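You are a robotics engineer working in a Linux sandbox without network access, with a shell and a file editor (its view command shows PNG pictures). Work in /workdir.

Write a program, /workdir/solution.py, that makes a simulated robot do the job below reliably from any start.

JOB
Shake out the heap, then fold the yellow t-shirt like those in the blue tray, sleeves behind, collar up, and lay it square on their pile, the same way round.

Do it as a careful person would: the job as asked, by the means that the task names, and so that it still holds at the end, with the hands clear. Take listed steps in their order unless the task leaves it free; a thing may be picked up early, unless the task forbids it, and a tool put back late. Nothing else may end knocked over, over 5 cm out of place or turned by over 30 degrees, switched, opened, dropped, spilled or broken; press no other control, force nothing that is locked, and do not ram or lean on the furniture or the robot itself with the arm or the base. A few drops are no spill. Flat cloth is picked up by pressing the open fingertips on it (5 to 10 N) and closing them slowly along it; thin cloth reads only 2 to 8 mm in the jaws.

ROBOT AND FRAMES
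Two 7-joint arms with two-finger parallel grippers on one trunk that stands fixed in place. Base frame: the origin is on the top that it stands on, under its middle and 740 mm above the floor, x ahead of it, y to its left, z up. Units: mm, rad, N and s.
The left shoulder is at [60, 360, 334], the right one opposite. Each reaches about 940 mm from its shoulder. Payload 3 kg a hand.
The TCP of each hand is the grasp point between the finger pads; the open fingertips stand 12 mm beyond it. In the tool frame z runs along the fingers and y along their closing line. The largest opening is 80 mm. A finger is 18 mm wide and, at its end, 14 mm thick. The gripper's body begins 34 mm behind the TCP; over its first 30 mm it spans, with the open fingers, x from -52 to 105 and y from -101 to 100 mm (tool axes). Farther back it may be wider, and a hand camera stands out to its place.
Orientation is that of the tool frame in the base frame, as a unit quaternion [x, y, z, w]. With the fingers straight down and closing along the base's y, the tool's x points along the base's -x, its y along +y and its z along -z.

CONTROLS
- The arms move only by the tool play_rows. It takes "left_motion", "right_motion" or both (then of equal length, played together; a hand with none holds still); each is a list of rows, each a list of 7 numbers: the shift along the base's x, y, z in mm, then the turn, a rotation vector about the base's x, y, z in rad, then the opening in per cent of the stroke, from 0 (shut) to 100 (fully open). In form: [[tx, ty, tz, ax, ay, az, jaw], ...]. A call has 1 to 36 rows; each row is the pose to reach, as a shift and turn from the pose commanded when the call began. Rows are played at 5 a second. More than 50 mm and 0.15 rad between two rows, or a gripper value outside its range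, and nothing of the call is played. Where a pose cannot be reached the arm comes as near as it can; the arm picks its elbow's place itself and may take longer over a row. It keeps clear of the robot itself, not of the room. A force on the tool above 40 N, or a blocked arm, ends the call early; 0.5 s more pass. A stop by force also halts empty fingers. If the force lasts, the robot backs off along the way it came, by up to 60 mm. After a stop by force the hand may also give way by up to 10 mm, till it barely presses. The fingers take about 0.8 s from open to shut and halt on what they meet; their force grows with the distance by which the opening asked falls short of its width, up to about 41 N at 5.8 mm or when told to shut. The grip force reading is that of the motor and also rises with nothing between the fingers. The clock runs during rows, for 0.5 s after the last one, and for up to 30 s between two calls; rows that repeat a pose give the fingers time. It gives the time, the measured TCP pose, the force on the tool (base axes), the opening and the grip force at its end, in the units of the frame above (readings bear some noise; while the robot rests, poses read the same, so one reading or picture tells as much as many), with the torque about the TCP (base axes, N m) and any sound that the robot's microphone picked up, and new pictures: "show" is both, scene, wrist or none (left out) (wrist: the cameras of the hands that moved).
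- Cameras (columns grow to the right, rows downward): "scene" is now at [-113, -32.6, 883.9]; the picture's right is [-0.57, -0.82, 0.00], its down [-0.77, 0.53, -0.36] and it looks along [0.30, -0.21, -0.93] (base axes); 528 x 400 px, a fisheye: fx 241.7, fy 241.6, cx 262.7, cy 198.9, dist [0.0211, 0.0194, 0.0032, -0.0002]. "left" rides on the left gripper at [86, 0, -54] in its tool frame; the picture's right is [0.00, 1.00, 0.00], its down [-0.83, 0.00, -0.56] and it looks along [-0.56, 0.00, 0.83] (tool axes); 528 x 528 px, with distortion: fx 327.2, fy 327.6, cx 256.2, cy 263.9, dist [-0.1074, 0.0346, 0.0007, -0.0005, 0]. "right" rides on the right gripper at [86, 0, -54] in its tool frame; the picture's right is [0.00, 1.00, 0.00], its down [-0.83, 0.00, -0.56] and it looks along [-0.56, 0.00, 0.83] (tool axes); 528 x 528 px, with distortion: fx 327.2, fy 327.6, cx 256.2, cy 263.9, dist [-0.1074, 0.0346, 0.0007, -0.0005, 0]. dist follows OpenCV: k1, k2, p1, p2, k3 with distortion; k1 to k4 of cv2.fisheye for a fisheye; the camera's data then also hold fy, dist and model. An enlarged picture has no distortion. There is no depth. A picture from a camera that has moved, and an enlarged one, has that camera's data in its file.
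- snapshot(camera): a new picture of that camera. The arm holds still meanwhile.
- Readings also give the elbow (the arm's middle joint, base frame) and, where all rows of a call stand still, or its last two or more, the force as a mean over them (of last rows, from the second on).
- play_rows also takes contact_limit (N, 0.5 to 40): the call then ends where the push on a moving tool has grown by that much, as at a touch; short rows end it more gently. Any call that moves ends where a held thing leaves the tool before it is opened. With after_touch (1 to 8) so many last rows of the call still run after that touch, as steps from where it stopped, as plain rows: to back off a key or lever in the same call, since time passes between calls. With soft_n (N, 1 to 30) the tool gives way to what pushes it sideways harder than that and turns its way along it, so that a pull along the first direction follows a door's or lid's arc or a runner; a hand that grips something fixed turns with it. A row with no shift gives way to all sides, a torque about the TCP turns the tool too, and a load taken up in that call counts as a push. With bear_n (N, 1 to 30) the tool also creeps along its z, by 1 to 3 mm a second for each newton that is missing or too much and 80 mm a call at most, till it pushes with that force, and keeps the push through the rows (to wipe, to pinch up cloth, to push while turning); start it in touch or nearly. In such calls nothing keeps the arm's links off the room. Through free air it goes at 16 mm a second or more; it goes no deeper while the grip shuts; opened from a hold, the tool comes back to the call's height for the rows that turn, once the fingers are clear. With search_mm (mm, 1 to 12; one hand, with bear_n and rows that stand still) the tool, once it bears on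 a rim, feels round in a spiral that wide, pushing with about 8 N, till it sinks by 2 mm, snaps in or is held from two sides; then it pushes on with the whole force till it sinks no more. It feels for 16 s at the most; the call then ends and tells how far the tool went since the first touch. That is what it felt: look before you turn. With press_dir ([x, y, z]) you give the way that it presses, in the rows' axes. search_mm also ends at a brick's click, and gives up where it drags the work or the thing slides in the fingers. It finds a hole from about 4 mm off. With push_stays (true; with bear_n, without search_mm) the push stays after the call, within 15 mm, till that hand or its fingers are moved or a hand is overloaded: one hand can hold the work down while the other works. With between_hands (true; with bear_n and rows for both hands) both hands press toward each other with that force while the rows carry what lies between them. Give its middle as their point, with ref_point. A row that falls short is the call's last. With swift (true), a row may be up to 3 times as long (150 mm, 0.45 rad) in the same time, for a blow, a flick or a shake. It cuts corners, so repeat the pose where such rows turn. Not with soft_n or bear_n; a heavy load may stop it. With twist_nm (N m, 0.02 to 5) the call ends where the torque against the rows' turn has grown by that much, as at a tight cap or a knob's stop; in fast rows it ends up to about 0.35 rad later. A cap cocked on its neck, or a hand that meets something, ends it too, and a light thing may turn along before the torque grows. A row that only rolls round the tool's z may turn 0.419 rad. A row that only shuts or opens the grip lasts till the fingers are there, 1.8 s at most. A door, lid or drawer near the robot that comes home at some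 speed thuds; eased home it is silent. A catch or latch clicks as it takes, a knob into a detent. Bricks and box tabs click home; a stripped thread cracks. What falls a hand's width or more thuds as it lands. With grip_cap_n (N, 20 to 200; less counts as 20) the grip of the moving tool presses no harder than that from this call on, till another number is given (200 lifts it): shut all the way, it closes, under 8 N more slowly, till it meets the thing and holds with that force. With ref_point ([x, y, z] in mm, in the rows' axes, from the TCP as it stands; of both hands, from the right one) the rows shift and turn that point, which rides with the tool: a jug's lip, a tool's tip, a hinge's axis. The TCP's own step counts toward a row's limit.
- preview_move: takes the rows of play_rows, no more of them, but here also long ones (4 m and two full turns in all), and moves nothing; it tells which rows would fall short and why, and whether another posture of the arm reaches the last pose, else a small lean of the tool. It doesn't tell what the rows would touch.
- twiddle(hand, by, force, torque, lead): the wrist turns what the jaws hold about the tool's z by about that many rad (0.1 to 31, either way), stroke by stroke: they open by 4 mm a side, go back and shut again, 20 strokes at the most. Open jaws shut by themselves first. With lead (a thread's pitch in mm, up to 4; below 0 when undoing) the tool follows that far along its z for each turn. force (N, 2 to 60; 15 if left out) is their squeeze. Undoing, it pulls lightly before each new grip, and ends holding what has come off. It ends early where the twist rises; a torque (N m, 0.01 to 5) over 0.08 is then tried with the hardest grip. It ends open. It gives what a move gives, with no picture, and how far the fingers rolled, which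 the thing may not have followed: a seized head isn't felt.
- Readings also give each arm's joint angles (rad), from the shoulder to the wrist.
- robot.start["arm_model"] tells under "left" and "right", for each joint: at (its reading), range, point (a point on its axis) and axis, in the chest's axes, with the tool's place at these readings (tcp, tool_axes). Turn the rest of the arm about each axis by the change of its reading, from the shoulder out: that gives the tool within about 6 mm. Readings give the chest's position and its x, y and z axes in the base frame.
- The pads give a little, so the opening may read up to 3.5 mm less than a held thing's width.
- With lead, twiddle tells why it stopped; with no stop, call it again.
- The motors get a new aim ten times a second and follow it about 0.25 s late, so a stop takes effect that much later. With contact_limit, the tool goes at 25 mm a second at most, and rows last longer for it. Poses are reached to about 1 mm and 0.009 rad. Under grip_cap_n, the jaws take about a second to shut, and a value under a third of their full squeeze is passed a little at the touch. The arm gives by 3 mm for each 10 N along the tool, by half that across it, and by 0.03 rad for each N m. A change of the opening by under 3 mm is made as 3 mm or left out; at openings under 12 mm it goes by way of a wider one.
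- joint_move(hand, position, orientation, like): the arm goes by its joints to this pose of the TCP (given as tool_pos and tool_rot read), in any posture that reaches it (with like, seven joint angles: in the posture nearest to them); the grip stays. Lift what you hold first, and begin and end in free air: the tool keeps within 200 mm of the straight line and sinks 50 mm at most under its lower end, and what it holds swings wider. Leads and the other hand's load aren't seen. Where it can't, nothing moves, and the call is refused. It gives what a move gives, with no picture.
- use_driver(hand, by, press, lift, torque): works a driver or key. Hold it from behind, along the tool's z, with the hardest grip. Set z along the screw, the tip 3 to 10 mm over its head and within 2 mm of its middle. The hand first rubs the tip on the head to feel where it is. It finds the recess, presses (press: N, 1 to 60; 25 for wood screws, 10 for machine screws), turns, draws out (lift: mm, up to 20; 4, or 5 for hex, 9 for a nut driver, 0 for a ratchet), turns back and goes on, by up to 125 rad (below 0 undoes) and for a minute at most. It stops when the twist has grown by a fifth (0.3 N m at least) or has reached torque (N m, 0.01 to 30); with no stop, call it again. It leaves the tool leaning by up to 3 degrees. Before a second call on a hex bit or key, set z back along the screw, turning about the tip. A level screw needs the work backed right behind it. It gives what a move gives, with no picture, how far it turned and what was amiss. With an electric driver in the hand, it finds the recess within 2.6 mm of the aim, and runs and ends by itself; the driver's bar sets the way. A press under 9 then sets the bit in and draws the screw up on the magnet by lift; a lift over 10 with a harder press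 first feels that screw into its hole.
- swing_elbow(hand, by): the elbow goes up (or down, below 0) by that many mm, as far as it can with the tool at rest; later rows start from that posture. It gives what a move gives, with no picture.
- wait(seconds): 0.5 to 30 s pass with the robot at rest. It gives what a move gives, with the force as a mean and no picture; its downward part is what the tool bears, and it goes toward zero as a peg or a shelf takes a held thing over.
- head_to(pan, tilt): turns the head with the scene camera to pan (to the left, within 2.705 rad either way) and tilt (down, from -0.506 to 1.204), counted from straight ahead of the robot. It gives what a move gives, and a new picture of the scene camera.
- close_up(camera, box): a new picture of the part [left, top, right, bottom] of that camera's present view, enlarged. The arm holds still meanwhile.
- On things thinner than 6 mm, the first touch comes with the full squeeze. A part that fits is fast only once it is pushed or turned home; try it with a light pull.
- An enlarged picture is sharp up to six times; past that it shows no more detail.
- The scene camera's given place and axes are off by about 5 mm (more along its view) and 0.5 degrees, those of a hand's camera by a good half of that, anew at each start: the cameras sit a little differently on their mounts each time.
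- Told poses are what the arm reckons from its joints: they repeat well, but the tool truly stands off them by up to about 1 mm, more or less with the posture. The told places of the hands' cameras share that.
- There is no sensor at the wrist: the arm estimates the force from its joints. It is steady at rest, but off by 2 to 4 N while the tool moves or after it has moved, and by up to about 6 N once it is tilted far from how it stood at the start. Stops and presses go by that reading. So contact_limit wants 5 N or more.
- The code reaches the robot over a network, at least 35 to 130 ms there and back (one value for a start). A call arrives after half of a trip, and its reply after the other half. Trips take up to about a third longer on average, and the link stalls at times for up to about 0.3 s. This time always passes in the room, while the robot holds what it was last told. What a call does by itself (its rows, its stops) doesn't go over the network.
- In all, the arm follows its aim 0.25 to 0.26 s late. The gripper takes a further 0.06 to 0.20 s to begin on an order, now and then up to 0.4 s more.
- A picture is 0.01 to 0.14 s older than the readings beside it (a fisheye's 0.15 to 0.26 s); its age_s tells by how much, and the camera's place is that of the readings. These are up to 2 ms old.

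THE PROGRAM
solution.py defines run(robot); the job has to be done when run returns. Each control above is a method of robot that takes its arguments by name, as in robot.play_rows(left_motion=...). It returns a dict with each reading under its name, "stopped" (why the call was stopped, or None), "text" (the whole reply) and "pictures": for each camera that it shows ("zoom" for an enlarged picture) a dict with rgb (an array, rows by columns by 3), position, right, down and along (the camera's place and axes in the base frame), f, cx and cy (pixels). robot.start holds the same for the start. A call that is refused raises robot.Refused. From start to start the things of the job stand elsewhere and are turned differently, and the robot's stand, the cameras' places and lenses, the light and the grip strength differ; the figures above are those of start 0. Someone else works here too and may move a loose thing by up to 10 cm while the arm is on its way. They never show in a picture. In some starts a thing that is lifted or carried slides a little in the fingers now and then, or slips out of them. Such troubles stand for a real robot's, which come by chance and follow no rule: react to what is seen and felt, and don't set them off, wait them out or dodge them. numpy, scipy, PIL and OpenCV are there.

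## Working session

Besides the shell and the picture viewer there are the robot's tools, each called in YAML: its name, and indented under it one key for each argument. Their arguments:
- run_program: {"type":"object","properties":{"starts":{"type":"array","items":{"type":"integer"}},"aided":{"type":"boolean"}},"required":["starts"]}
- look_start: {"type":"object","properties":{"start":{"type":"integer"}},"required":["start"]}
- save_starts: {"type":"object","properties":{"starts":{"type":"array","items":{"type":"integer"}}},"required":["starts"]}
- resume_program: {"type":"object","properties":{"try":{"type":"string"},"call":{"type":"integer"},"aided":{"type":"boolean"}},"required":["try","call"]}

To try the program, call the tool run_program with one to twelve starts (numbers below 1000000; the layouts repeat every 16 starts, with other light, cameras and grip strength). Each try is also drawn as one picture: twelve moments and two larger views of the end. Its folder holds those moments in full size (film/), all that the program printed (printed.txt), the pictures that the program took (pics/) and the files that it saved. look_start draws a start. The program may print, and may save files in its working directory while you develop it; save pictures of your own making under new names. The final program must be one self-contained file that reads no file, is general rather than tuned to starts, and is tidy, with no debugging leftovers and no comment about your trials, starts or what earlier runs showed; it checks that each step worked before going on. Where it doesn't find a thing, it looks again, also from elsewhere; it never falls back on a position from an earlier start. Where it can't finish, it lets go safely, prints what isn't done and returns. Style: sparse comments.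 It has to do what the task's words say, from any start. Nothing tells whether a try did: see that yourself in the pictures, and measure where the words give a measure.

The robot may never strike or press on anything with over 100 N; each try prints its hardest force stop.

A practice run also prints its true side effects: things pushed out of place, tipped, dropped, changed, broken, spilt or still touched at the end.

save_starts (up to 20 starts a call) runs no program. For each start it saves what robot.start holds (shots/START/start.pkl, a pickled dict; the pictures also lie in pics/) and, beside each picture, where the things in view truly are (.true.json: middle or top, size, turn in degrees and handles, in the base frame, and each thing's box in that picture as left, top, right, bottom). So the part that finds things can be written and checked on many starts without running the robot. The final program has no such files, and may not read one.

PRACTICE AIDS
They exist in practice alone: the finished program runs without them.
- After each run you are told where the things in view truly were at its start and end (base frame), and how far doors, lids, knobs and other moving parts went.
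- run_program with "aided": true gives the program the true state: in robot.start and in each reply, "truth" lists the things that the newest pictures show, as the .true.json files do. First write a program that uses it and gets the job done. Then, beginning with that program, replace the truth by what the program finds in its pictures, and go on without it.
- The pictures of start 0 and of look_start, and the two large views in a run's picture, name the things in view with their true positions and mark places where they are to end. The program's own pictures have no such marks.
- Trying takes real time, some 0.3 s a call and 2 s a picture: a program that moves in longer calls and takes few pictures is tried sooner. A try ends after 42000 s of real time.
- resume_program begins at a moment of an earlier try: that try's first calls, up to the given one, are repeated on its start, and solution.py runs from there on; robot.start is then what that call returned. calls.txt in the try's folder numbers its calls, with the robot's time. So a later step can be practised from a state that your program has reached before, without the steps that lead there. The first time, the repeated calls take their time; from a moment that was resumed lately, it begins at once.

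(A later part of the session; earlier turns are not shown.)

```bash
cd /workdir; mkdir -p dev; cat > dev/geo.py <<'EOF'
import numpy as np, cv2, json
def cam_axes(p):
    return np.array([p['right'],p['down'],p['along']],float)
def project(p,P):
    P=np.asarray(P,float); q=(P-np.asarray(p['position'],float))@cam_axes(p).T
    x,y,z=q[...,0],q[...,1],q[...,2]
    d=p.get('dist'); m=p.get('model')
    if m=='fisheye':
        r=np.hypot(x,y)+1e-9; t=np.arctan2(r,z); t2=t*t
        s=t*(1+t2*(d[0]+t2*(d[1]+t2*(d[2]+t2*d[3]))))/r
        u,v=x*s,y*s; ok=t<1.35
    else:
        zz=np.maximum(z,1e-6); u,v=x/zz,y/zz; r2=u*u+v*v; ok=(z>1)&(r2<2.2)
        if d is not None and len(d):
            k=1+r2*(d[0]+r2*(d[1]+r2*d[4]))
            u,v=u*k+2*d[2]*u*v+d[3]*(r2+2*u*u),v*k+d[2]*(r2+2*v*v)+2*d[3]*u*v
    U=np.stack([u*p['f']+p['cx'],v*p.get('fy',p['f'])+p['cy']],-1)
    U[~ok]=-1e4
    return U
def ortho(p,x0,x1,y0,y1,res,z=0):
    X,Y=np.meshgrid(np.arange(x1,x0,-res),np.arange(y1,y0,-res),indexing='ij')
    U=project(p,np.stack([X,Y,X*0+z],-1)).astype(np.float32)
    return cv2.remap(p['rgb'],U[...,0],U[...,1],cv2.INTER_LINEAR)
def load(path):
    p=json.load(open(path.replace('.png','.json'))); p['rgb']=cv2.imread(path)[:,:,::-1].copy(); return p
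EOF
python3 -c "
import sys;sys.path.insert(0,'dev')
from geo import *
import pickle
ims=[]
for s in range(16):
    d=pickle.load(open(f'shots/{s}/start.pkl','rb'))
    im=ortho(d['pictures']['scene'],-600,1000,-900,900,4)[:,:,::-1].copy()
    for x in range(-600,1001,200): cv2.line(im,(0,(1000-x)//4),(450,(1000-x)//4),(255,255,255) if x else (0,0,255),1)
    for y in range(-800,900,200): cv2.line(im,((900-y)//4,0),((900-y)//4,400),(255,255,255) if y else (0,0,255),1)
    cv2.putText(im,str(s),(10,30),0,1,(0,255,0),2)
    ims.append(im)
cv2.imwrite('view/o.png',np.vstack([np.hstack(ims[i*4:i*4+4]) for i in range(4)]))
"
```

```text
(no output)
```

View /workdir/view/o.png

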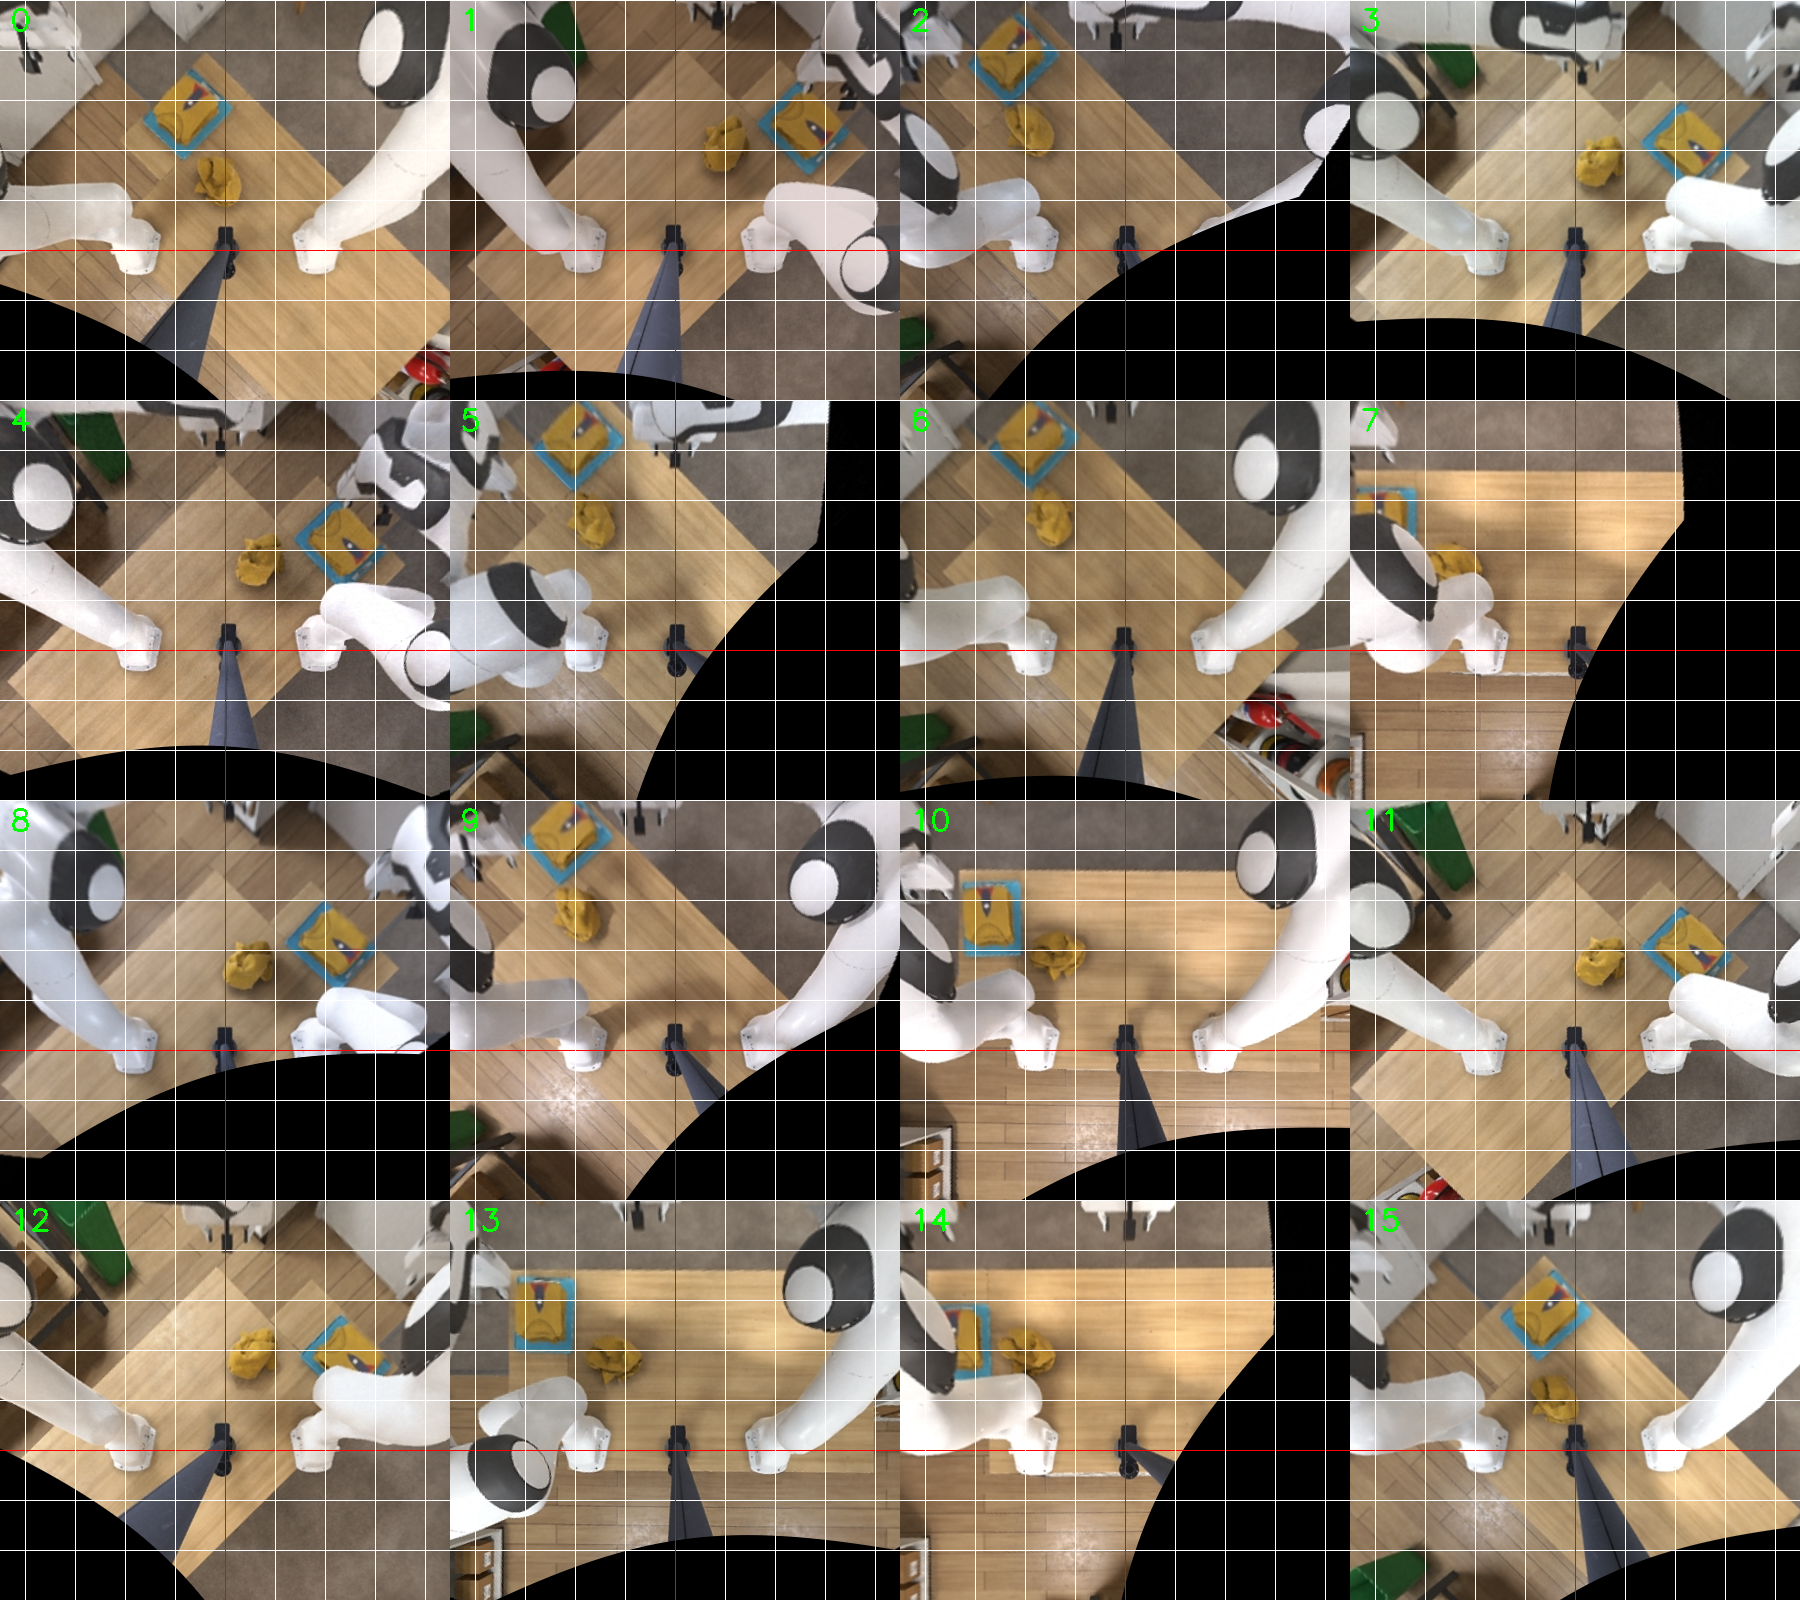

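```bash
cd /workdir; cat > dev/base0.py <<'EOF'
import numpy as np, cv2, pickle, time
from scipy.spatial.transform import Rotation as Rot, Slerp
DOWN=np.diag([-1.,1,-1])
def Rz(a): return Rot.from_euler('z',a,degrees=True).as_matrix()
def Ry(a): return Rot.from_euler('y',a,degrees=True).as_matrix()
def Rx(a): return Rot.from_euler('x',a,degrees=True).as_matrix()
def ori(yaw=0,pitch=0,roll=0):
    # pitch>0: fingers point back (toward -x before yaw)
    return Rz(yaw)@Ry(pitch)@Rx(roll)@DOWN
class Bot:
    def __init__(s,robot):
        s.r=robot; s.last=robot.start; s.jaw={h:(100. if s.last[h+'_finger_gap']>60 else 0.) for h in('left','right')}; s.t0=time.time()
    def pos(s,h): return np.array(s.last[h+'_tool_pos'],float)
    def rot(s,h): return Rot.from_quat(s.last[h+'_tool_rot']).as_matrix()
    def call(s,name,**k):
        r=getattr(s.r,name)(**k)
        if 'left_tool_pos' in r: s.last=r
        if r.get('stopped'): print('STOP',name,r['stopped'])
        return r
    def rows(s,h,p,R,jaw,n):
        p0,R0=s.pos(h),s.rot(h)
        d=(np.asarray(p,float)-p0) if p is not None else np.zeros(3)
        w=Rot.from_matrix(R@R0.T).as_rotvec() if R is not None else np.zeros(3)
        j=s.jaw[h] if jaw is None else jaw
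        return [[*(d*k/n),*(w*k/n),j] for k in range(1,n+1)]
    def go(s,step=45,hold=0,**kw):
        T={h:kw.pop(h) for h in('left','right') if h in kw}
        n=1
        for h,t in T.items():
            t=T[h]=(list(t)+[None,None])[:3]
            r=np.array(s.rows(h,*t,1)[0]); n=max(n,int(np.ceil(np.linalg.norm(r[:3])/step)),int(np.ceil(np.linalg.norm(r[3:6])/(0.14*max(1,step/45)))))
        if n+hold>36:
            half={}
            for h,t in T.items():
                r=np.array(s.rows(h,*t,2)[0]); half[h]=(s.pos(h)+r[:3],Rot.from_rotvec(r[3:6]).as_matrix()@s.rot(h),t[2])
            s.go(step,0,**half,**kw); return s.go(step,hold,**T,**kw)
        a={}
        for h,t in T.items():
            r=s.rows(h,*t,n); a[h+'_motion']=[[float(v) for v in x] for x in r+[r[-1]]*hold]
            if t[2] is not None: s.jaw[h]=t[2]
        return s.call('play_rows',**a,**kw)
    def say(s,tag=''):
        L=s.last
        print(tag,'t=%.1f real=%.0f'%(L['clock'],time.time()-s.t0),*[f"{h[0]}: {L[h+'_tool_pos']} F{L[h+'_ft_force']} gap {L[h+'_finger_gap']} g{L[h+'_gripper_force']}" for h in('left','right')])
    def cam_pose(s,target,dist,yaw,pitch):
        R=ori(yaw,pitch); al=R@np.array([-0.56,0,0.83])
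        c=np.asarray(target,float)-al*dist
        return c-R@np.array([86,0,-54.]),R
EOF
cat dev/base0.py > solution.py; cat >> solution.py <<'EOF'
def run(robot):
    b=Bot(robot); b.say()
    print([m for m in dir(robot) if not m.startswith('_')])
    print(robot.start.get('truth'))
    b.go(left=b.cam_pose([509,543,46],380,0,25)); b.say()
    b.call('snapshot',camera='left')
    b.call('close_up',camera='left',box=[130,130,400,400])
    b.go(left=b.cam_pose([364,270,46],380,0,25)); b.say()
    b.call('snapshot',camera='left')
    b.call('close_up',camera='left',box=[130,130,400,400])
    b.go(left=([364,270,150],ori(0)));b.say()
    r=b.go(left=([364,270,40],ori(0)),contact_limit=6);b.say();print(r['text'])
    b.go(left=(None,None,0),hold=3);b.say()
    b.go(left=([364,200,300],ori(0)));b.say()
    b.go(left=([450,100,620],ori(0)));b.say()
    b.go(right=([450,-400,300],ori(90,-50)));b.say()
    r=b.call('head_to',pan=0.15,tilt=0.8); print(r.get('truth'))
    b.call('snapshot',camera='right')
    b.call('close_up',camera='scene',box=[160,100,360,300])
    b.say()
EOF
```

```text
(no output)
```

run_program:
  starts: [10]
  aided: true

```text
start 10: the program ran to its end; ended at 24 s after 15 calls; force stops 0; side effects: shirt is still touched; picture: runs/003_start10/film.png
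truly, at the start (base frame, mm): yellow t-shirt middle [364.0, 270.0, 31.0], its own corners (two of the hem, then the upper outer ends) [[325.0, 289.0, 2.0], [385.0, 294.0, 1.0], [441.0, 322.0, 1.0], [327.0, 223.0, 1.0]], the middle of its top edge [422.0, 267.0, 22.0], 20% lying open; folded yellow t-shirt middle [509.0, 543.0, 35.0], turned 93.0 degrees; folded yellow t-shirt middle [497.0, 537.0, 14.0], turned 91.0 degrees; shirt tray middle [512.0, 538.0, 6.0], turned 92.0 degrees
truly, at the end (base frame, mm): yellow t-shirt middle [446.0, 98.0, 538.0], its own corners (two of the hem, then the upper outer ends) [[399.0, 123.0, 395.0], [436.0, 103.0, 455.0], [523.0, 132.0, 528.0], [431.0, 57.0, 384.0]], the middle of its top edge [515.0, 106.0, 580.0], 14% lying open
1.0], 'yaw': 91.0, 'tilt': 0, 'foot_top_z': [2.0, 26.0]}, {'name': 'shirt tray', 'centre': [512.0, 538.0, 6.0], 'size': [230.0, 290.0, 12.0], 'yaw': 92.0, 'tilt': 0, 'foot_top_z': [0.0, 12.0]}]
 t=1.4 real=4 l: [504.5, 542.7, 336.7] F[0.0, 1.5, 0.3] gap 80.0 g0.1 r: [647.7, 3.6, 320.7] F[0.0, -0.3, -1.1] gap 80.0 g0.0
 t=3.8 real=14 l: [358.8, 270.1, 336.5] F[1.3, 1.6, 1.5] gap 80.0 g0.0 r: [647.7, 3.5, 320.6] F[0.3, -0.3, -1.4] gap 80.0 g0.1
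 t=5.9 real=22 l: [364.4, 270.4, 150.4] F[-1.0, 0.7, 2.3] gap 80.0 g0.0 r: [647.8, 3.4, 320.7] F[0.1, -0.4, -0.8] gap 80.0 g0.2
 t=10.9 real=106 l: [364.2, 269.4, 40.0] F[-0.8, -1.0, 4.5] gap 80.0 g0.0 r: [647.8, 3.5, 320.7] F[0.0, -0.5, -1.1] gap 80.0 g0.0
clock: 10.9
left_tool_pos: [364.2, 269.4, 40.0]
left_tool_rot: [0.0, 1.0, 0.0, 0.001]
left_ft_force: [-0.8, -1.0, 4.5]
left_ft_torque: [0.11, -0.09, 0.08]
left_finger_gap: 80.0
left_gripper_force: 0.0
left_joint angles: [-0.101, 0.209, 0.197, 2.89, -0.731, 0.061, 0.822]
left_elbow: [206.1, 359.1, 626.0]
right_tool_pos: [647.8, 3.5, 320.7]
right_tool_rot: [-0.002, 1.0, 0.0, 0.001]
right_ft_force: [0.0, -0.5, -1.1]
right_ft_torque: [0.04, -0.02, 0.04]
right_finger_gap: 80.0
right_gripper_force: 0.0
right_joint angles: [0.478, 0.459, 0.096, 1.461, -0.047, 1.222, 0.578]
right_elbow: [246.1, -255.1, 580.9]
left joints allow a turn about the tool's z of: [4.887, -2.618]
chest position: [-0.2, 0.2, 334.0]
chest axes: [[1.0, 0.0, 0.0], [0.0, 1.0, 0.0], [0.0, 0.0, 1.0]]
head pan, tilt: [0.279, 1.087]
 t=14.2 real=207 l: [364.7, 269.9, 40.0] F[-1.1, -0.4, 2.7] gap 9.8 g38.2 r: [647.8, 3.5, 320.7] F[-0.1, -0.4, -1.2] gap 80.0 g0.0
 t=16.6 real=269 l: [363.6, 200.2, 299.0] F[-0.3, 0.5, 0.9] gap 9.8 g38.2 r: [647.7, 3.5, 320.6] F[-0.8, 0.3, -1.0] gap 80.0 g0.1
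 t=19.6 real=344 l: [449.4, 99.1, 620.5] F[-0.9, 0.7, 0.4] gap 9.8 g38.4 r: [647.6, 3.8, 320.6] F[-0.4, 0.4, -1.3] gap 80.0 g0.0
 t=22.8 real=416 l: [449.4, 98.8, 620.3] F[-1.7, 1.1, 1.9] gap 9.8 g38.4 r: [449.5, -400.4, 299.7] F[-2.8, 3.7, -1.4] gap 80.0 g0.0
[{'name': 'yellow t-shirt', 'centre': [446.0, 98.0, 538.0], 'corners': [[539.0, 120.0, 530.0], [426.0, 191.0, 468.0], [321.0, 89.0, 499.0], [484.0, 46.0, 586.0]], 'top_z': 648.0, 'own_corners': [[399.0, 123.0, 395.0], [436.0, 103.0, 455.0], [523.0, 132.0, 528.0], [431.0, 57.0, 384.0]], 'lies_open': 0.14, 'neck': [515.0, 106.0, 580.0]}]
 t=24.1 real=472 l: [449.5, 98.9, 620.2] F[-1.7, 1.0, 1.7] gap 9.8 g37.8 r: [449.5, -400.2, 299.8] F[-3.0, 3.1, -2.1] gap 80.0 g0.1
```

```bash
cd /workdir; ls -R runs/003_start10; cat runs/003_start10/calls.txt; head -c 1500 runs/003_start10/printed.txt
```

```text
runs/003_start10:
calls.txt
film
film.png
pics
printed.txt
solution.py

runs/003_start10/film:
00_0s.png
01_6s.png
02_6s.png
03_11s.png
04_11s.png
05_17s.png
06_17s.png
07_23s.png
08_23s.png
09_24s.png
10_24s.png
11_24s.png

runs/003_start10/pics:
000_left.json
000_left.png
000_right.json
000_right.png
000_scene.json
000_scene.png
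002_left.json
002_left.png
003_zoom.json
003_zoom.png
005_left.json
005_left.png
006_zoom.json
006_zoom.png
017_scene.json
017_scene.png
018_right.json
018_right.png
019_zoom.json
019_zoom.png
1 1.4 s play_rows
2 1.5 s snapshot
3 1.6 s close_up
4 3.8 s play_rows
5 4.0 s snapshot
6 4.1 s close_up
7 5.9 s play_rows
8 10.9 s play_rows
9 14.2 s play_rows
10 16.6 s play_rows
11 19.6 s play_rows
12 22.8 s play_rows
13 24.1 s head_to
14 24.3 s snapshot
15 24.4 s close_up
 t=0.0 real=0 l: [387.3, 548.9, 286.5] F[0.0, 0.0, 0.0] gap 80.0 g0.1 r: [647.7, 3.6, 320.7] F[0.0, 0.0, 0.0] gap 80.0 g0.0
['Refused', 'start']
[{'name': 'yellow t-shirt', 'centre': [364.0, 270.0, 31.0], 'corners': [[454.0, 319.0, 13.0], [362.0, 388.0, 3.0], [261.0, 283.0, 17.0], [383.0, 159.0, 49.0]], 'top_z': 96.0, 'own_corners': [[325.0, 289.0, 2.0], [385.0, 294.0, 1.0], [441.0, 322.0, 1.0], [327.0, 223.0, 1.0]], 'lies_open': 0.2, 'neck': [422.0, 267.0, 22.0]}, {'name': 'folded yellow t-shirt', 'centre': [509.0, 543.0, 35.0], 'size': [189.0, 229.0, 21.0], 'yaw': 93.0, 'tilt': 0, 'foot_top_z': [25.0, 46.0]}, {'name': 'folded yellow t-shirt', 'centre': [497.0, 537.0, 14.0], 'size': [189.0, 229.0, 21.0], 'yaw': 91.0, 'tilt': 0, 'foot_top_z': [2.0, 26.0]}, {'name': 'shirt tray', 'centre': [512.0, 538.0, 6.0], 'size': [230.0, 290.0, 12.0], 'yaw': 92.0, 'tilt': 0, 'foot_top_z': [0.0, 12.0]}]
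 t=1.4 real=4 l: [504.5, 542.7, 336.7] F[0.0, 1.5, 0.3] gap 80.0 g0.1 r: [647.7, 3.6, 320.7] F[0.0, -0.3, -1.1] gap 80.0 g0.0
 t=3.8 real=14 l: [358.8, 270.1, 336.5] F[1.3, 1.6, 1.5] gap 80.0 g0.0 r: [647.7, 3.5, 320.6] F[0.3, -0.3, -1.4] gap 80.0 g0.1
 t=5.9 real=22 l: [364.4, 270.4, 150.4] F[-1.0, 0.7, 2.3] gap 80.0 g0.0 r: [647.8, 3.4, 320.7] F[0.1, -0.4, -0.8] gap 80.0 g0.2
 t=10.9 real=106 l: [364.2, 269.4, 40.0] F[-0.8, -1.0, 4.5] gap 80.0 g0.0 r: [647.8, 3.5, 320.7] F[0.0, -0.5, -1.1] gap 80.0 g0.0
clock: 10.9
left_tool_pos: [364.2, 269.4, 40.0]
left_tool_rot: [0.0, 1.0, 0.0, 0.001]
```

View /workdir/runs/003_start10/film.png

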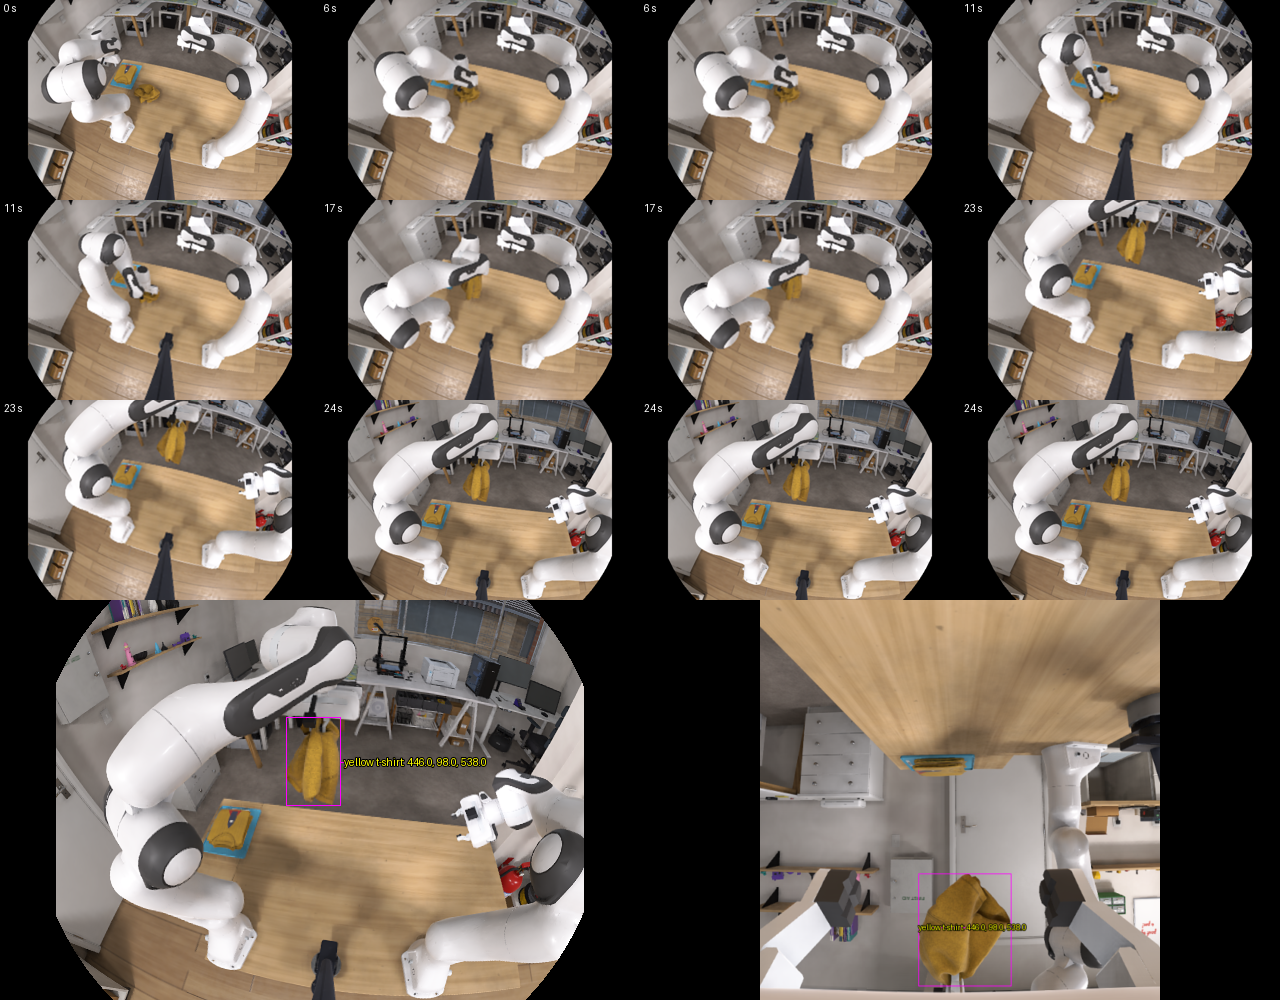

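```bash
cd /workdir; cat > dev/mont.py <<'EOF'
import sys,cv2,numpy as np,glob,os
# mont.py out cols height files...
out,cols,H=sys.argv[1],int(sys.argv[2]),int(sys.argv[3])
ims=[]
for f in sys.argv[4:]:
    im=cv2.imread(f); s=H/im.shape[0]; im=cv2.resize(im,None,fx=s,fy=s,interpolation=cv2.INTER_AREA if s<1 else cv2.INTER_CUBIC)
    cv2.putText(im,os.path.basename(f)[:-4],(4,16),0,0.5,(0,255,0),1); ims.append(im)
W=max(i.shape[1] for i in ims); H=max(i.shape[0] for i in ims)
rows=(len(ims)+cols-1)//cols; M=np.zeros((rows*H,cols*W,3),np.uint8)
for k,i in enumerate(ims): M[k//cols*H:k//cols*H+i.shape[0],k%cols*W:k%cols*W+i.shape[1]]=i
cv2.imwrite(out,M)
EOF
P=runs/003_start10/pics; python3 -c "
import cv2
for f in ['003','006','019']: print(cv2.imread('$P/'+f+'_zoom.png').shape)"; cat $P/003_zoom.json; python3 dev/mont.py view/m.png 2 768 $P/003_zoom.png $P/006_zoom.png $P/019_zoom.png $P/002_left.png
```

```text
(528, 528, 3)
(528, 528, 3)
(528, 528, 3)
{"position": [449.1, 541.7, 421.1], "right": [-0.0017, 1.0, -0.0035], "down": [0.9873, 0.0021, 0.1586], "along": [0.1586, -0.0032, -0.9873], "f": 616.8, "cx": 245.9, "cy": 262.1, "age_s": 0.11}
```

View /workdir/view/m.png

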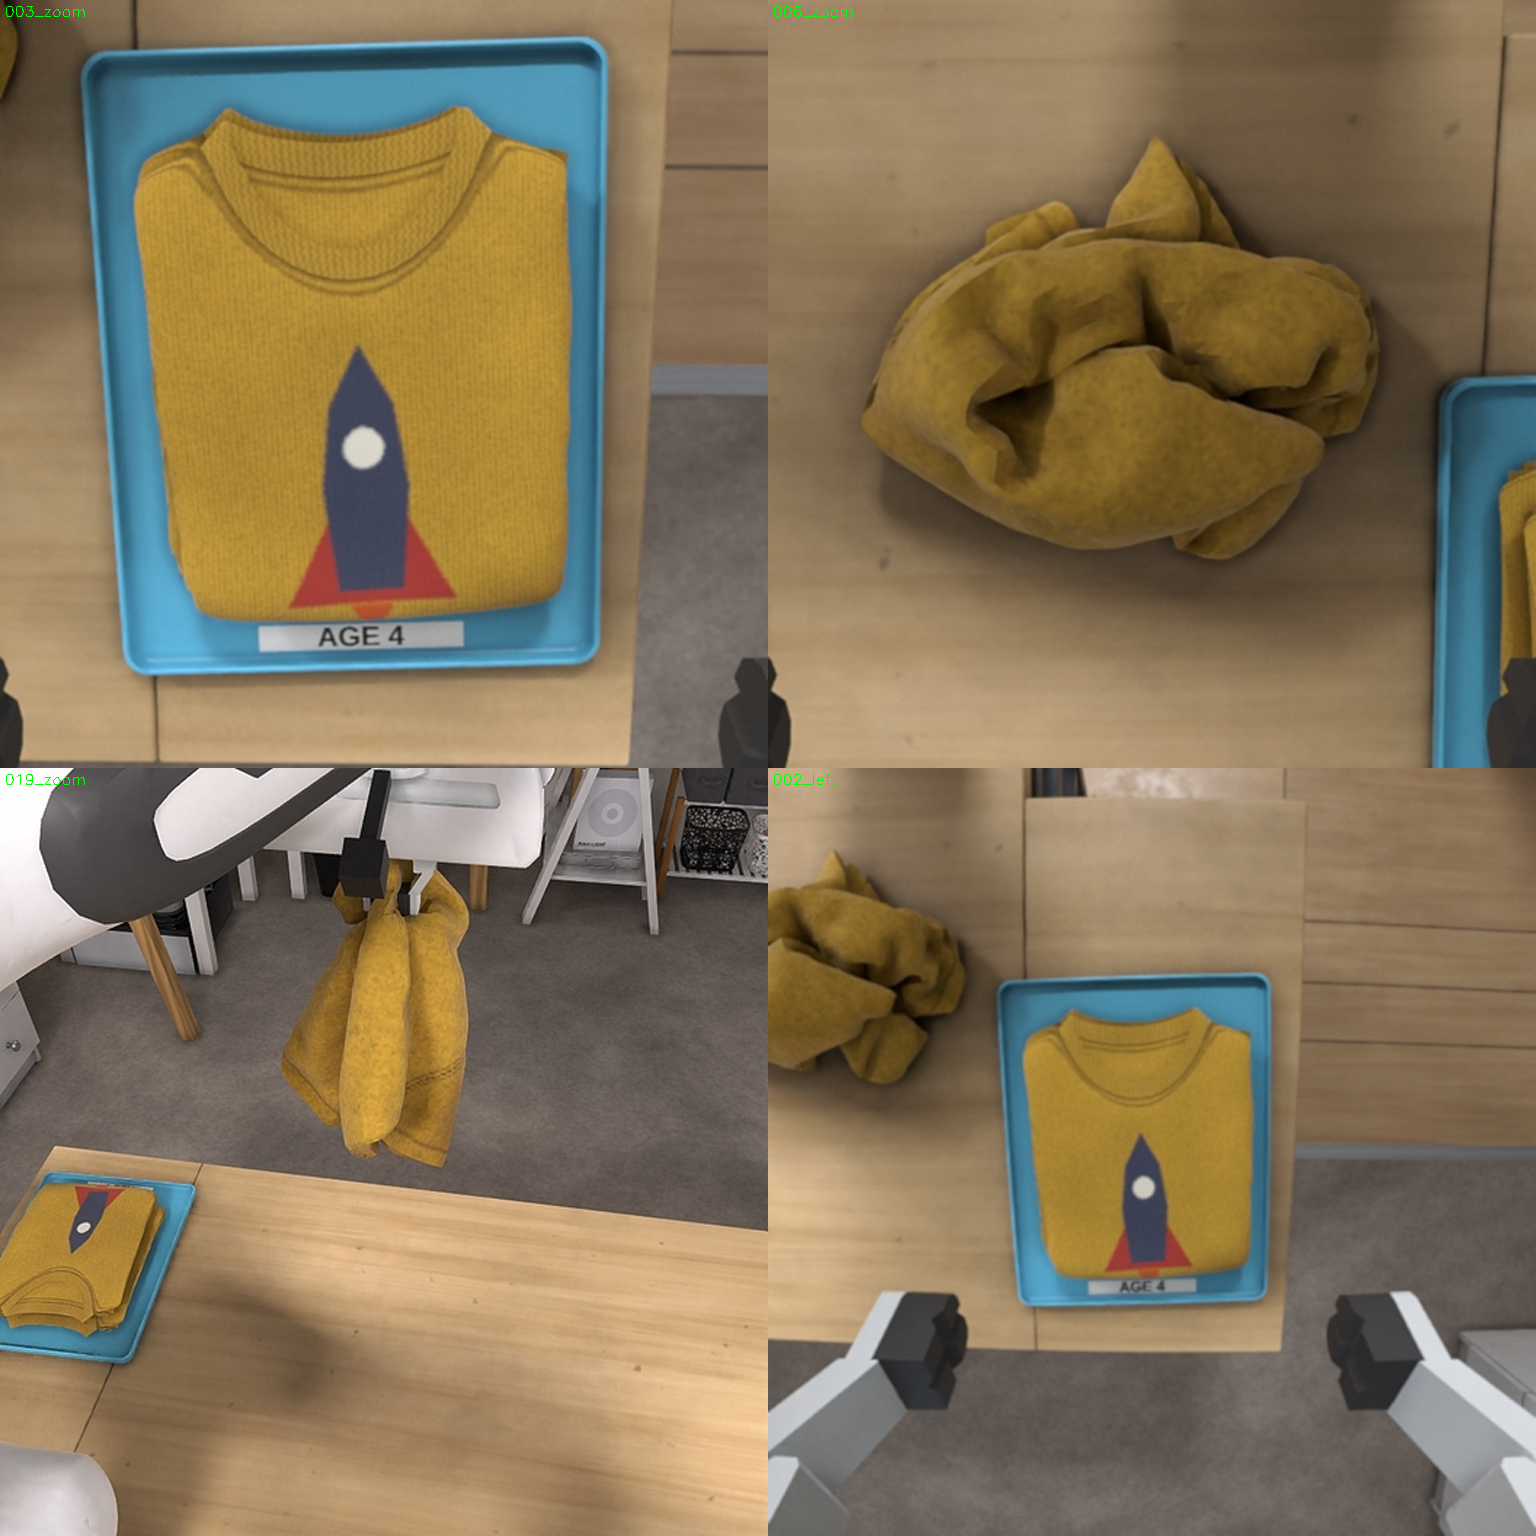

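```bash
cd /workdir; cat dev/base0.py > solution.py; cat >> solution.py <<'EOF'
def shirt(r):
    for t in r.get('truth') or []:
        if t['name']=='yellow t-shirt': return t
def run(robot):
    b=Bot(robot); print('wall',time.time())
    t=shirt(robot.start); c=np.array(t['centre'])
    h='left' if c[1]>0 else 'right'; o='right' if h=='left' else 'left'; sg=1 if h=='left' else -1
    b.go(**{h:([c[0],c[1],130],ori(0),60),o:([380,-sg*420,330],ori(0))});b.say()
    b.go(**{h:([c[0],c[1],62],ori(0))});b.say()
    b.go(**{h:(None,None,0)});b.say()
    b.go(**{h:([430,sg*60,600],ori(0))},swift=True,step=100);b.say()
    r=b.call('head_to',pan=0.,tilt=0.8); print(shirt(r))
    b.call('close_up',camera='scene',box=[160,40,360,240])
    rows=[[0,0,z,0,0,0,0] for z in (100,100,-40,-40,100,100,-40,-40,0,0)]
    b.call('play_rows',**{h+'_motion':rows},swift=True);b.say()
    r=b.call('close_up',camera='scene',box=[160,40,360,240]); print(shirt(r))
    print('wall',time.time())
EOF
```

```text
(no output)
```

run_program:
  starts: [0,3,6,13]
  aided: true

```text
start 0: the program ran to its end; ended at 16 s after 8 calls; force stops 0; side effects: shirt is still touched; picture: runs/004_start0/film.png
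truly, at the start (base frame, mm): yellow t-shirt middle [271.0, 30.0, 31.0], its own corners (two of the hem, then the upper outer ends) [[269.0, 74.0, 2.0], [302.0, 24.0, 1.0], [354.0, -11.0, 1.0], [212.0, 40.0, 1.0]], the middle of its top edge [297.0, -21.0, 22.0], 20% lying open; folded yellow t-shirt middle [550.0, 160.0, 35.0], turned 47.0 degrees; folded yellow t-shirt middle [539.0, 163.0, 14.0], turned 45.0 degrees; shirt tray middle [549.0, 154.0, 6.0], turned 46.0 degrees
truly, at the end (base frame, mm): yellow t-shirt middle [419.0, 58.0, 442.0], its own corners (two of the hem, then the upper outer ends) [[378.0, 70.0, 240.0], [451.0, 43.0, 296.0], [487.0, 53.0, 482.0], [397.0, 1.0, 319.0]], the middle of its top edge [492.0, 21.0, 516.0], 13% lying open
wall 1798480481.9689975
 t=3.5 real=11 l: [271.8, 30.4, 129.5] F[0.3, 1.4, 1.2] gap 47.9 g0.0 r: [380.8, -419.5, 330.3] F[0.2, -0.9, -1.4] gap 79.9 g0.1
 t=5.2 real=103 l: [270.3, 30.0, 62.5] F[2.0, 0.8, 1.5] gap 47.9 g0.0 r: [380.8, -419.6, 330.3] F[0.0, -1.1, -1.7] gap 79.9 g0.0
 t=7.6 real=266 l: [270.3, 29.9, 62.5] F[2.0, 0.7, 1.6] gap 4.0 g40.7 r: [380.8, -419.5, 330.3] F[-0.1, -1.1, -1.6] gap 79.9 g0.1
 t=9.8 real=371 l: [429.0, 59.3, 600.0] F[-0.5, -0.9, -0.6] gap 4.0 g40.4 r: [380.9, -419.9, 330.2] F[0.0, -1.6, -1.7] gap 79.9 g0.0
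{'name': 'yellow t-shirt', 'centre': [418.0, 56.0, 442.0], 'corners': [[493.0, 11.0, 467.0], [505.0, 93.0, 578.0], [381.0, 134.0, 303.0], [329.0, 18.0, 334.0]], 'top_z': 615.0, 'own_corners': [[374.0, 63.0, 240.0], [450.0, 40.0, 296.0], [487.0, 53.0, 482.0], [399.0, -2.0, 320.0]], 'lies_open': 0.13, 'neck': [493.0, 19.0, 516.0]}
 t=15.5 real=485 l: [430.2, 59.8, 600.6] F[-0.6, 1.3, 0.1] gap 4.0 g41.1 r: [380.8, -419.9, 330.2] F[0.4, -1.2, -1.5] gap 79.9 g0.0
{'name': 'yellow t-shirt', 'centre': [419.0, 57.0, 442.0], 'corners': [[492.0, 9.0, 468.0], [505.0, 94.0, 578.0], [378.0, 126.0, 302.0], [327.0, 29.0, 334.0]], 'top_z': 615.0, 'own_corners': [[377.0, 70.0, 241.0], [452.0, 43.0, 297.0], [487.0, 53.0, 482.0], [397.0, 1.0, 319.0]], 'lies_open': 0.13, 'neck': [492.0, 20.0, 516.0]}
wall 1798480969.4872859

start 3: the program ran to its end; ended at 14 s after 8 calls; force stops 0; side effects: shirt is still touched; picture: runs/004_start3/film.png
truly, at the start (base frame, mm): yellow t-shirt middle [345.0, -93.0, 31.0], its own corners (two of the hem, then the upper outer ends) [[388.0, -84.0, 2.0], [344.0, -124.0, 1.0], [316.0, -181.0, 1.0], [346.0, -33.0, 1.0]], the middle of its top edge [298.0, -127.0, 22.0], 20% lying open; folded yellow t-shirt middle [410.0, -444.0, 35.0], turned -44.0 degrees; folded yellow t-shirt middle [414.0, -434.0, 14.0], turned -46.0 degrees; shirt tray middle [405.0, -443.0, 6.0], turned -45.0 degrees
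truly, at the end (base frame, mm): yellow t-shirt middle [410.0, -53.0, 446.0], its own corners (two of the hem, then the upper outer ends) [[441.0, -35.0, 236.0], [383.0, -84.0, 312.0], [443.0, -71.0, 443.0], [356.0, -11.0, 335.0]], the middle of its top edge [407.0, -124.0, 530.0], 11% lying open
wall 1798480488.4620078
 t=2.9 real=8 l: [380.0, 420.5, 330.1] F[-0.8, -1.7, 0.4] gap 80.1 g0.1 r: [344.2, -93.4, 130.2] F[1.8, -1.4, -0.1] gap 48.0 g0.1
 t=3.9 real=53 l: [380.0, 420.5, 330.0] F[0.8, -0.4, -0.1] gap 80.1 g0.0 r: [345.4, -92.7, 61.5] F[1.2, -0.1, -1.0] gap 48.0 g0.0
 t=6.1 real=222 l: [380.0, 420.5, 330.0] F[1.0, -0.6, -0.2] gap 80.1 g0.0 r: [345.5, -92.5, 61.6] F[0.9, -0.4, -1.5] gap 3.9 g35.2
 t=8.1 real=345 l: [380.0, 420.4, 330.0] F[-0.1, 0.3, -0.2] gap 80.1 g0.0 r: [429.7, -60.7, 601.3] F[0.4, -0.1, -1.5] gap 3.9 g34.7
{'name': 'yellow t-shirt', 'centre': [408.0, -54.0, 448.0], 'corners': [[378.0, -141.0, 491.0], [473.0, -110.0, 551.0], [453.0, 23.0, 344.0], [349.0, -2.0, 344.0]], 'top_z': 614.0, 'own_corners': [[433.0, -32.0, 238.0], [375.0, -88.0, 315.0], [440.0, -73.0, 444.0], [349.0, -16.0, 337.0]], 'lies_open': 0.11, 'neck': [406.0, -124.0, 531.0]}
 t=13.5 real=449 l: [380.0, 420.5, 330.0] F[0.3, -0.3, 0.7] gap 80.1 g0.2 r: [429.9, -60.2, 600.3] F[0.1, -1.0, -1.9] gap 3.9 g35.1
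{'name': 'yellow t-shirt', 'centre': [410.0, -53.0, 446.0], 'corners': [[381.0, -138.0, 488.0], [473.0, -109.0, 550.0], [466.0, 16.0, 335.0], [357.0, 3.0, 342.0]], 'top_z': 613.0, 'own_corners': [[441.0, -35.0, 236.0], [384.0, -83.0, 312.0], [443.0, -71.0, 443.0], [356.0, -11.0, 335.0]], 'lies_open': 0.11, 'neck': [407.0, -124.0, 530.0]}
wall 1798480940.6220298

start 6: the program ran to its end; ended at 15 s after 8 calls; force stops 0; side effects: shirt is still touched; picture: runs/004_start6/film.png
truly, at the start (base frame, mm): yellow t-shirt middle [515.0, 283.0, 31.0], its own corners (two of the hem, then the upper outer ends) [[529.0, 324.0, 2.0], [541.0, 266.0, 1.0], [577.0, 214.0, 1.0], [464.0, 314.0, 1.0]], the middle of its top edge [521.0, 225.0, 22.0], 20% lying open
truly, at the end (base frame, mm): yellow t-shirt middle [416.0, 62.0, 435.0], its own corners (two of the hem, then the upper outer ends) [[410.0, 112.0, 227.0], [404.0, 53.0, 292.0], [477.0, 53.0, 470.0], [380.0, -10.0, 310.0]], the middle of its top edge [479.0, 24.0, 505.0], 14% lying open
wall 1798480487.5286362
 t=3.6 real=9 l: [514.7, 283.7, 129.8] F[-0.7, 1.7, 0.3] gap 47.9 g0.0 r: [380.6, -419.6, 330.2] F[0.9, 0.7, 0.8] gap 80.1 g0.0
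 t=4.6 real=52 l: [515.0, 283.5, 62.7] F[-0.7, 0.6, 1.2] gap 47.9 g0.0 r: [380.5, -419.7, 330.2] F[0.6, 0.9, 0.0] gap 80.1 g0.0
 t=7.2 real=255 l: [515.8, 282.6, 62.9] F[-0.7, 1.1, 0.8] gap 4.5 g13.5 r: [380.5, -419.7, 330.2] F[0.5, 0.9, 0.0] gap 80.1 g0.0
 t=9.1 real=354 l: [429.4, 60.0, 599.5] F[-0.6, 1.2, -1.1] gap 4.5 g12.8 r: [380.5, -419.7, 330.2] F[0.1, -0.2, 1.2] gap 80.1 g0.0
{'name': 'yellow t-shirt', 'centre': [416.0, 62.0, 435.0], 'corners': [[512.0, 32.0, 537.0], [497.0, 101.0, 497.0], [323.0, 99.0, 343.0], [348.0, -4.0, 313.0]], 'top_z': 616.0, 'own_corners': [[412.0, 113.0, 228.0], [404.0, 55.0, 293.0], [476.0, 53.0, 470.0], [376.0, -7.0, 310.0]], 'lies_open': 0.14, 'neck': [479.0, 24.0, 505.0]}
 t=14.9 real=455 l: [429.7, 59.9, 599.2] F[-0.1, -0.3, -0.7] gap 4.5 g12.7 r: [380.6, -420.1, 330.1] F[-0.4, 1.0, 0.6] gap 80.1 g0.1
{'name': 'yellow t-shirt', 'centre': [416.0, 62.0, 435.0], 'corners': [[512.0, 31.0, 537.0], [453.0, 124.0, 252.0], [321.0, 94.0, 343.0], [351.0, -9.0, 313.0]], 'top_z': 616.0, 'own_corners': [[409.0, 112.0, 227.0], [404.0, 53.0, 292.0], [477.0, 53.0, 470.0], [379.0, -10.0, 310.0]], 'lies_open': 0.14, 'neck': [478.0, 23.0, 505.0]}
wall 1798480946.8472292

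start 13: the program ran to its end; ended at 16 s after 8 calls; force stops 0; side effects: shirt is still touched; picture: runs/004_start13/film.png
truly, at the start (base frame, mm): yellow t-shirt middle [348.0, 249.0, 31.0], its own corners (two of the hem, then the upper outer ends) [[314.0, 275.0, 2.0], [373.0, 268.0, 1.0], [433.0, 285.0, 1.0], [302.0, 210.0, 1.0]], the middle of its top edge [405.0, 236.0, 22.0], 20% lying open; folded yellow t-shirt middle [525.0, 535.0, 35.0], turned 89.0 degrees; folded yellow t-shirt middle [515.0, 533.0, 14.0], turned 87.0 degrees; shirt tray middle [528.0, 531.0, 6.0], turned 88.0 degrees
truly, at the end (base frame, mm): yellow t-shirt middle [434.0, 57.0, 428.0], its own corners (two of the hem, then the upper outer ends) [[420.0, 79.0, 214.0], [463.0, 61.0, 285.0], [453.0, 95.0, 449.0], [494.0, 17.0, 312.0]], the middle of its top edge [470.0, 124.0, 533.0], 12% lying open
wall 1798480477.1591425
 t=3.9 real=12 l: [347.5, 248.7, 130.2] F[0.6, 0.2, 0.4] gap 48.1 g0.1 r: [380.8, -419.5, 330.6] F[-1.4, 0.0, -1.0] gap 80.0 g0.0
 t=5.2 real=77 l: [348.8, 249.3, 62.1] F[-0.1, 0.5, 1.0] gap 48.1 g0.0 r: [380.7, -419.5, 330.6] F[-1.5, 0.0, -1.1] gap 80.0 g0.1
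 t=7.4 real=250 l: [348.7, 249.3, 61.7] F[-0.5, 0.3, 0.9] gap 3.8 g32.0 r: [380.7, -419.6, 330.6] F[-1.5, -0.1, -1.2] gap 80.0 g0.1
 t=10.3 real=377 l: [428.9, 60.3, 601.1] F[-0.1, -0.4, 0.0] gap 3.8 g31.9 r: [380.8, -419.5, 330.6] F[-1.2, 0.0, -1.4] gap 80.0 g0.2
{'name': 'yellow t-shirt', 'centre': [435.0, 57.0, 428.0], 'corners': [[494.0, -3.0, 319.0], [487.0, 128.0, 480.0], [352.0, 85.0, 291.0], [397.0, 1.0, 335.0]], 'top_z': 606.0, 'own_corners': [[419.0, 81.0, 215.0], [464.0, 60.0, 286.0], [455.0, 93.0, 450.0], [494.0, 12.0, 313.0]], 'lies_open': 0.12, 'neck': [473.0, 122.0, 531.0]}
 t=15.7 real=478 l: [430.0, 60.1, 599.9] F[0.4, -1.5, 0.3] gap 3.8 g31.6 r: [380.7, -419.6, 330.6] F[-1.2, 1.0, -1.1] gap 80.0 g0.0
{'name': 'yellow t-shirt', 'centre': [434.0, 57.0, 428.0], 'corners': [[495.0, 2.0, 319.0], [468.0, 140.0, 567.0], [353.0, 81.0, 290.0], [397.0, -1.0, 335.0]], 'top_z': 606.0, 'own_corners': [[420.0, 79.0, 214.0], [463.0, 61.0, 285.0], [453.0, 95.0, 449.0], [494.0, 17.0, 312.0]], 'lies_open': 0.12, 'neck': [470.0, 124.0, 533.0]}
wall 1798480958.3780105
```

```bash
cd /workdir; ls runs; grep wall runs/*/printed.txt
```

```text
002_start1
003_start10
004_start0
004_start13
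004_start3
004_start6
runs/004_start0/printed.txt:wall 1798480481.9689975
runs/004_start0/printed.txt:wall 1798480969.4872859
runs/004_start13/printed.txt:wall 1798480477.1591425
runs/004_start13/printed.txt:wall 1798480958.3780105
runs/004_start3/printed.txt:wall 1798480488.4620078
runs/004_start3/printed.txt:wall 1798480940.6220298
runs/004_start6/printed.txt:wall 1798480487.5286362
runs/004_start6/printed.txt:wall 1798480946.8472292
```

```bash
cd /workdir; ls runs/004_start0/pics; cat runs/004_start0/calls.txt; python3 dev/mont.py view/m.png 4 440 runs/004_start*/pics/*_zoom.png
```

```text
000_left.json
000_left.png
000_right.json
000_right.png
000_scene.json
000_scene.png
006_scene.json
006_scene.png
007_zoom.json
007_zoom.png
009_zoom.json
009_zoom.png
1 3.5 s play_rows
2 5.2 s play_rows
3 7.6 s play_rows
4 9.8 s play_rows
5 11.3 s head_to
6 11.4 s close_up
7 15.5 s play_rows
8 15.6 s close_up
```

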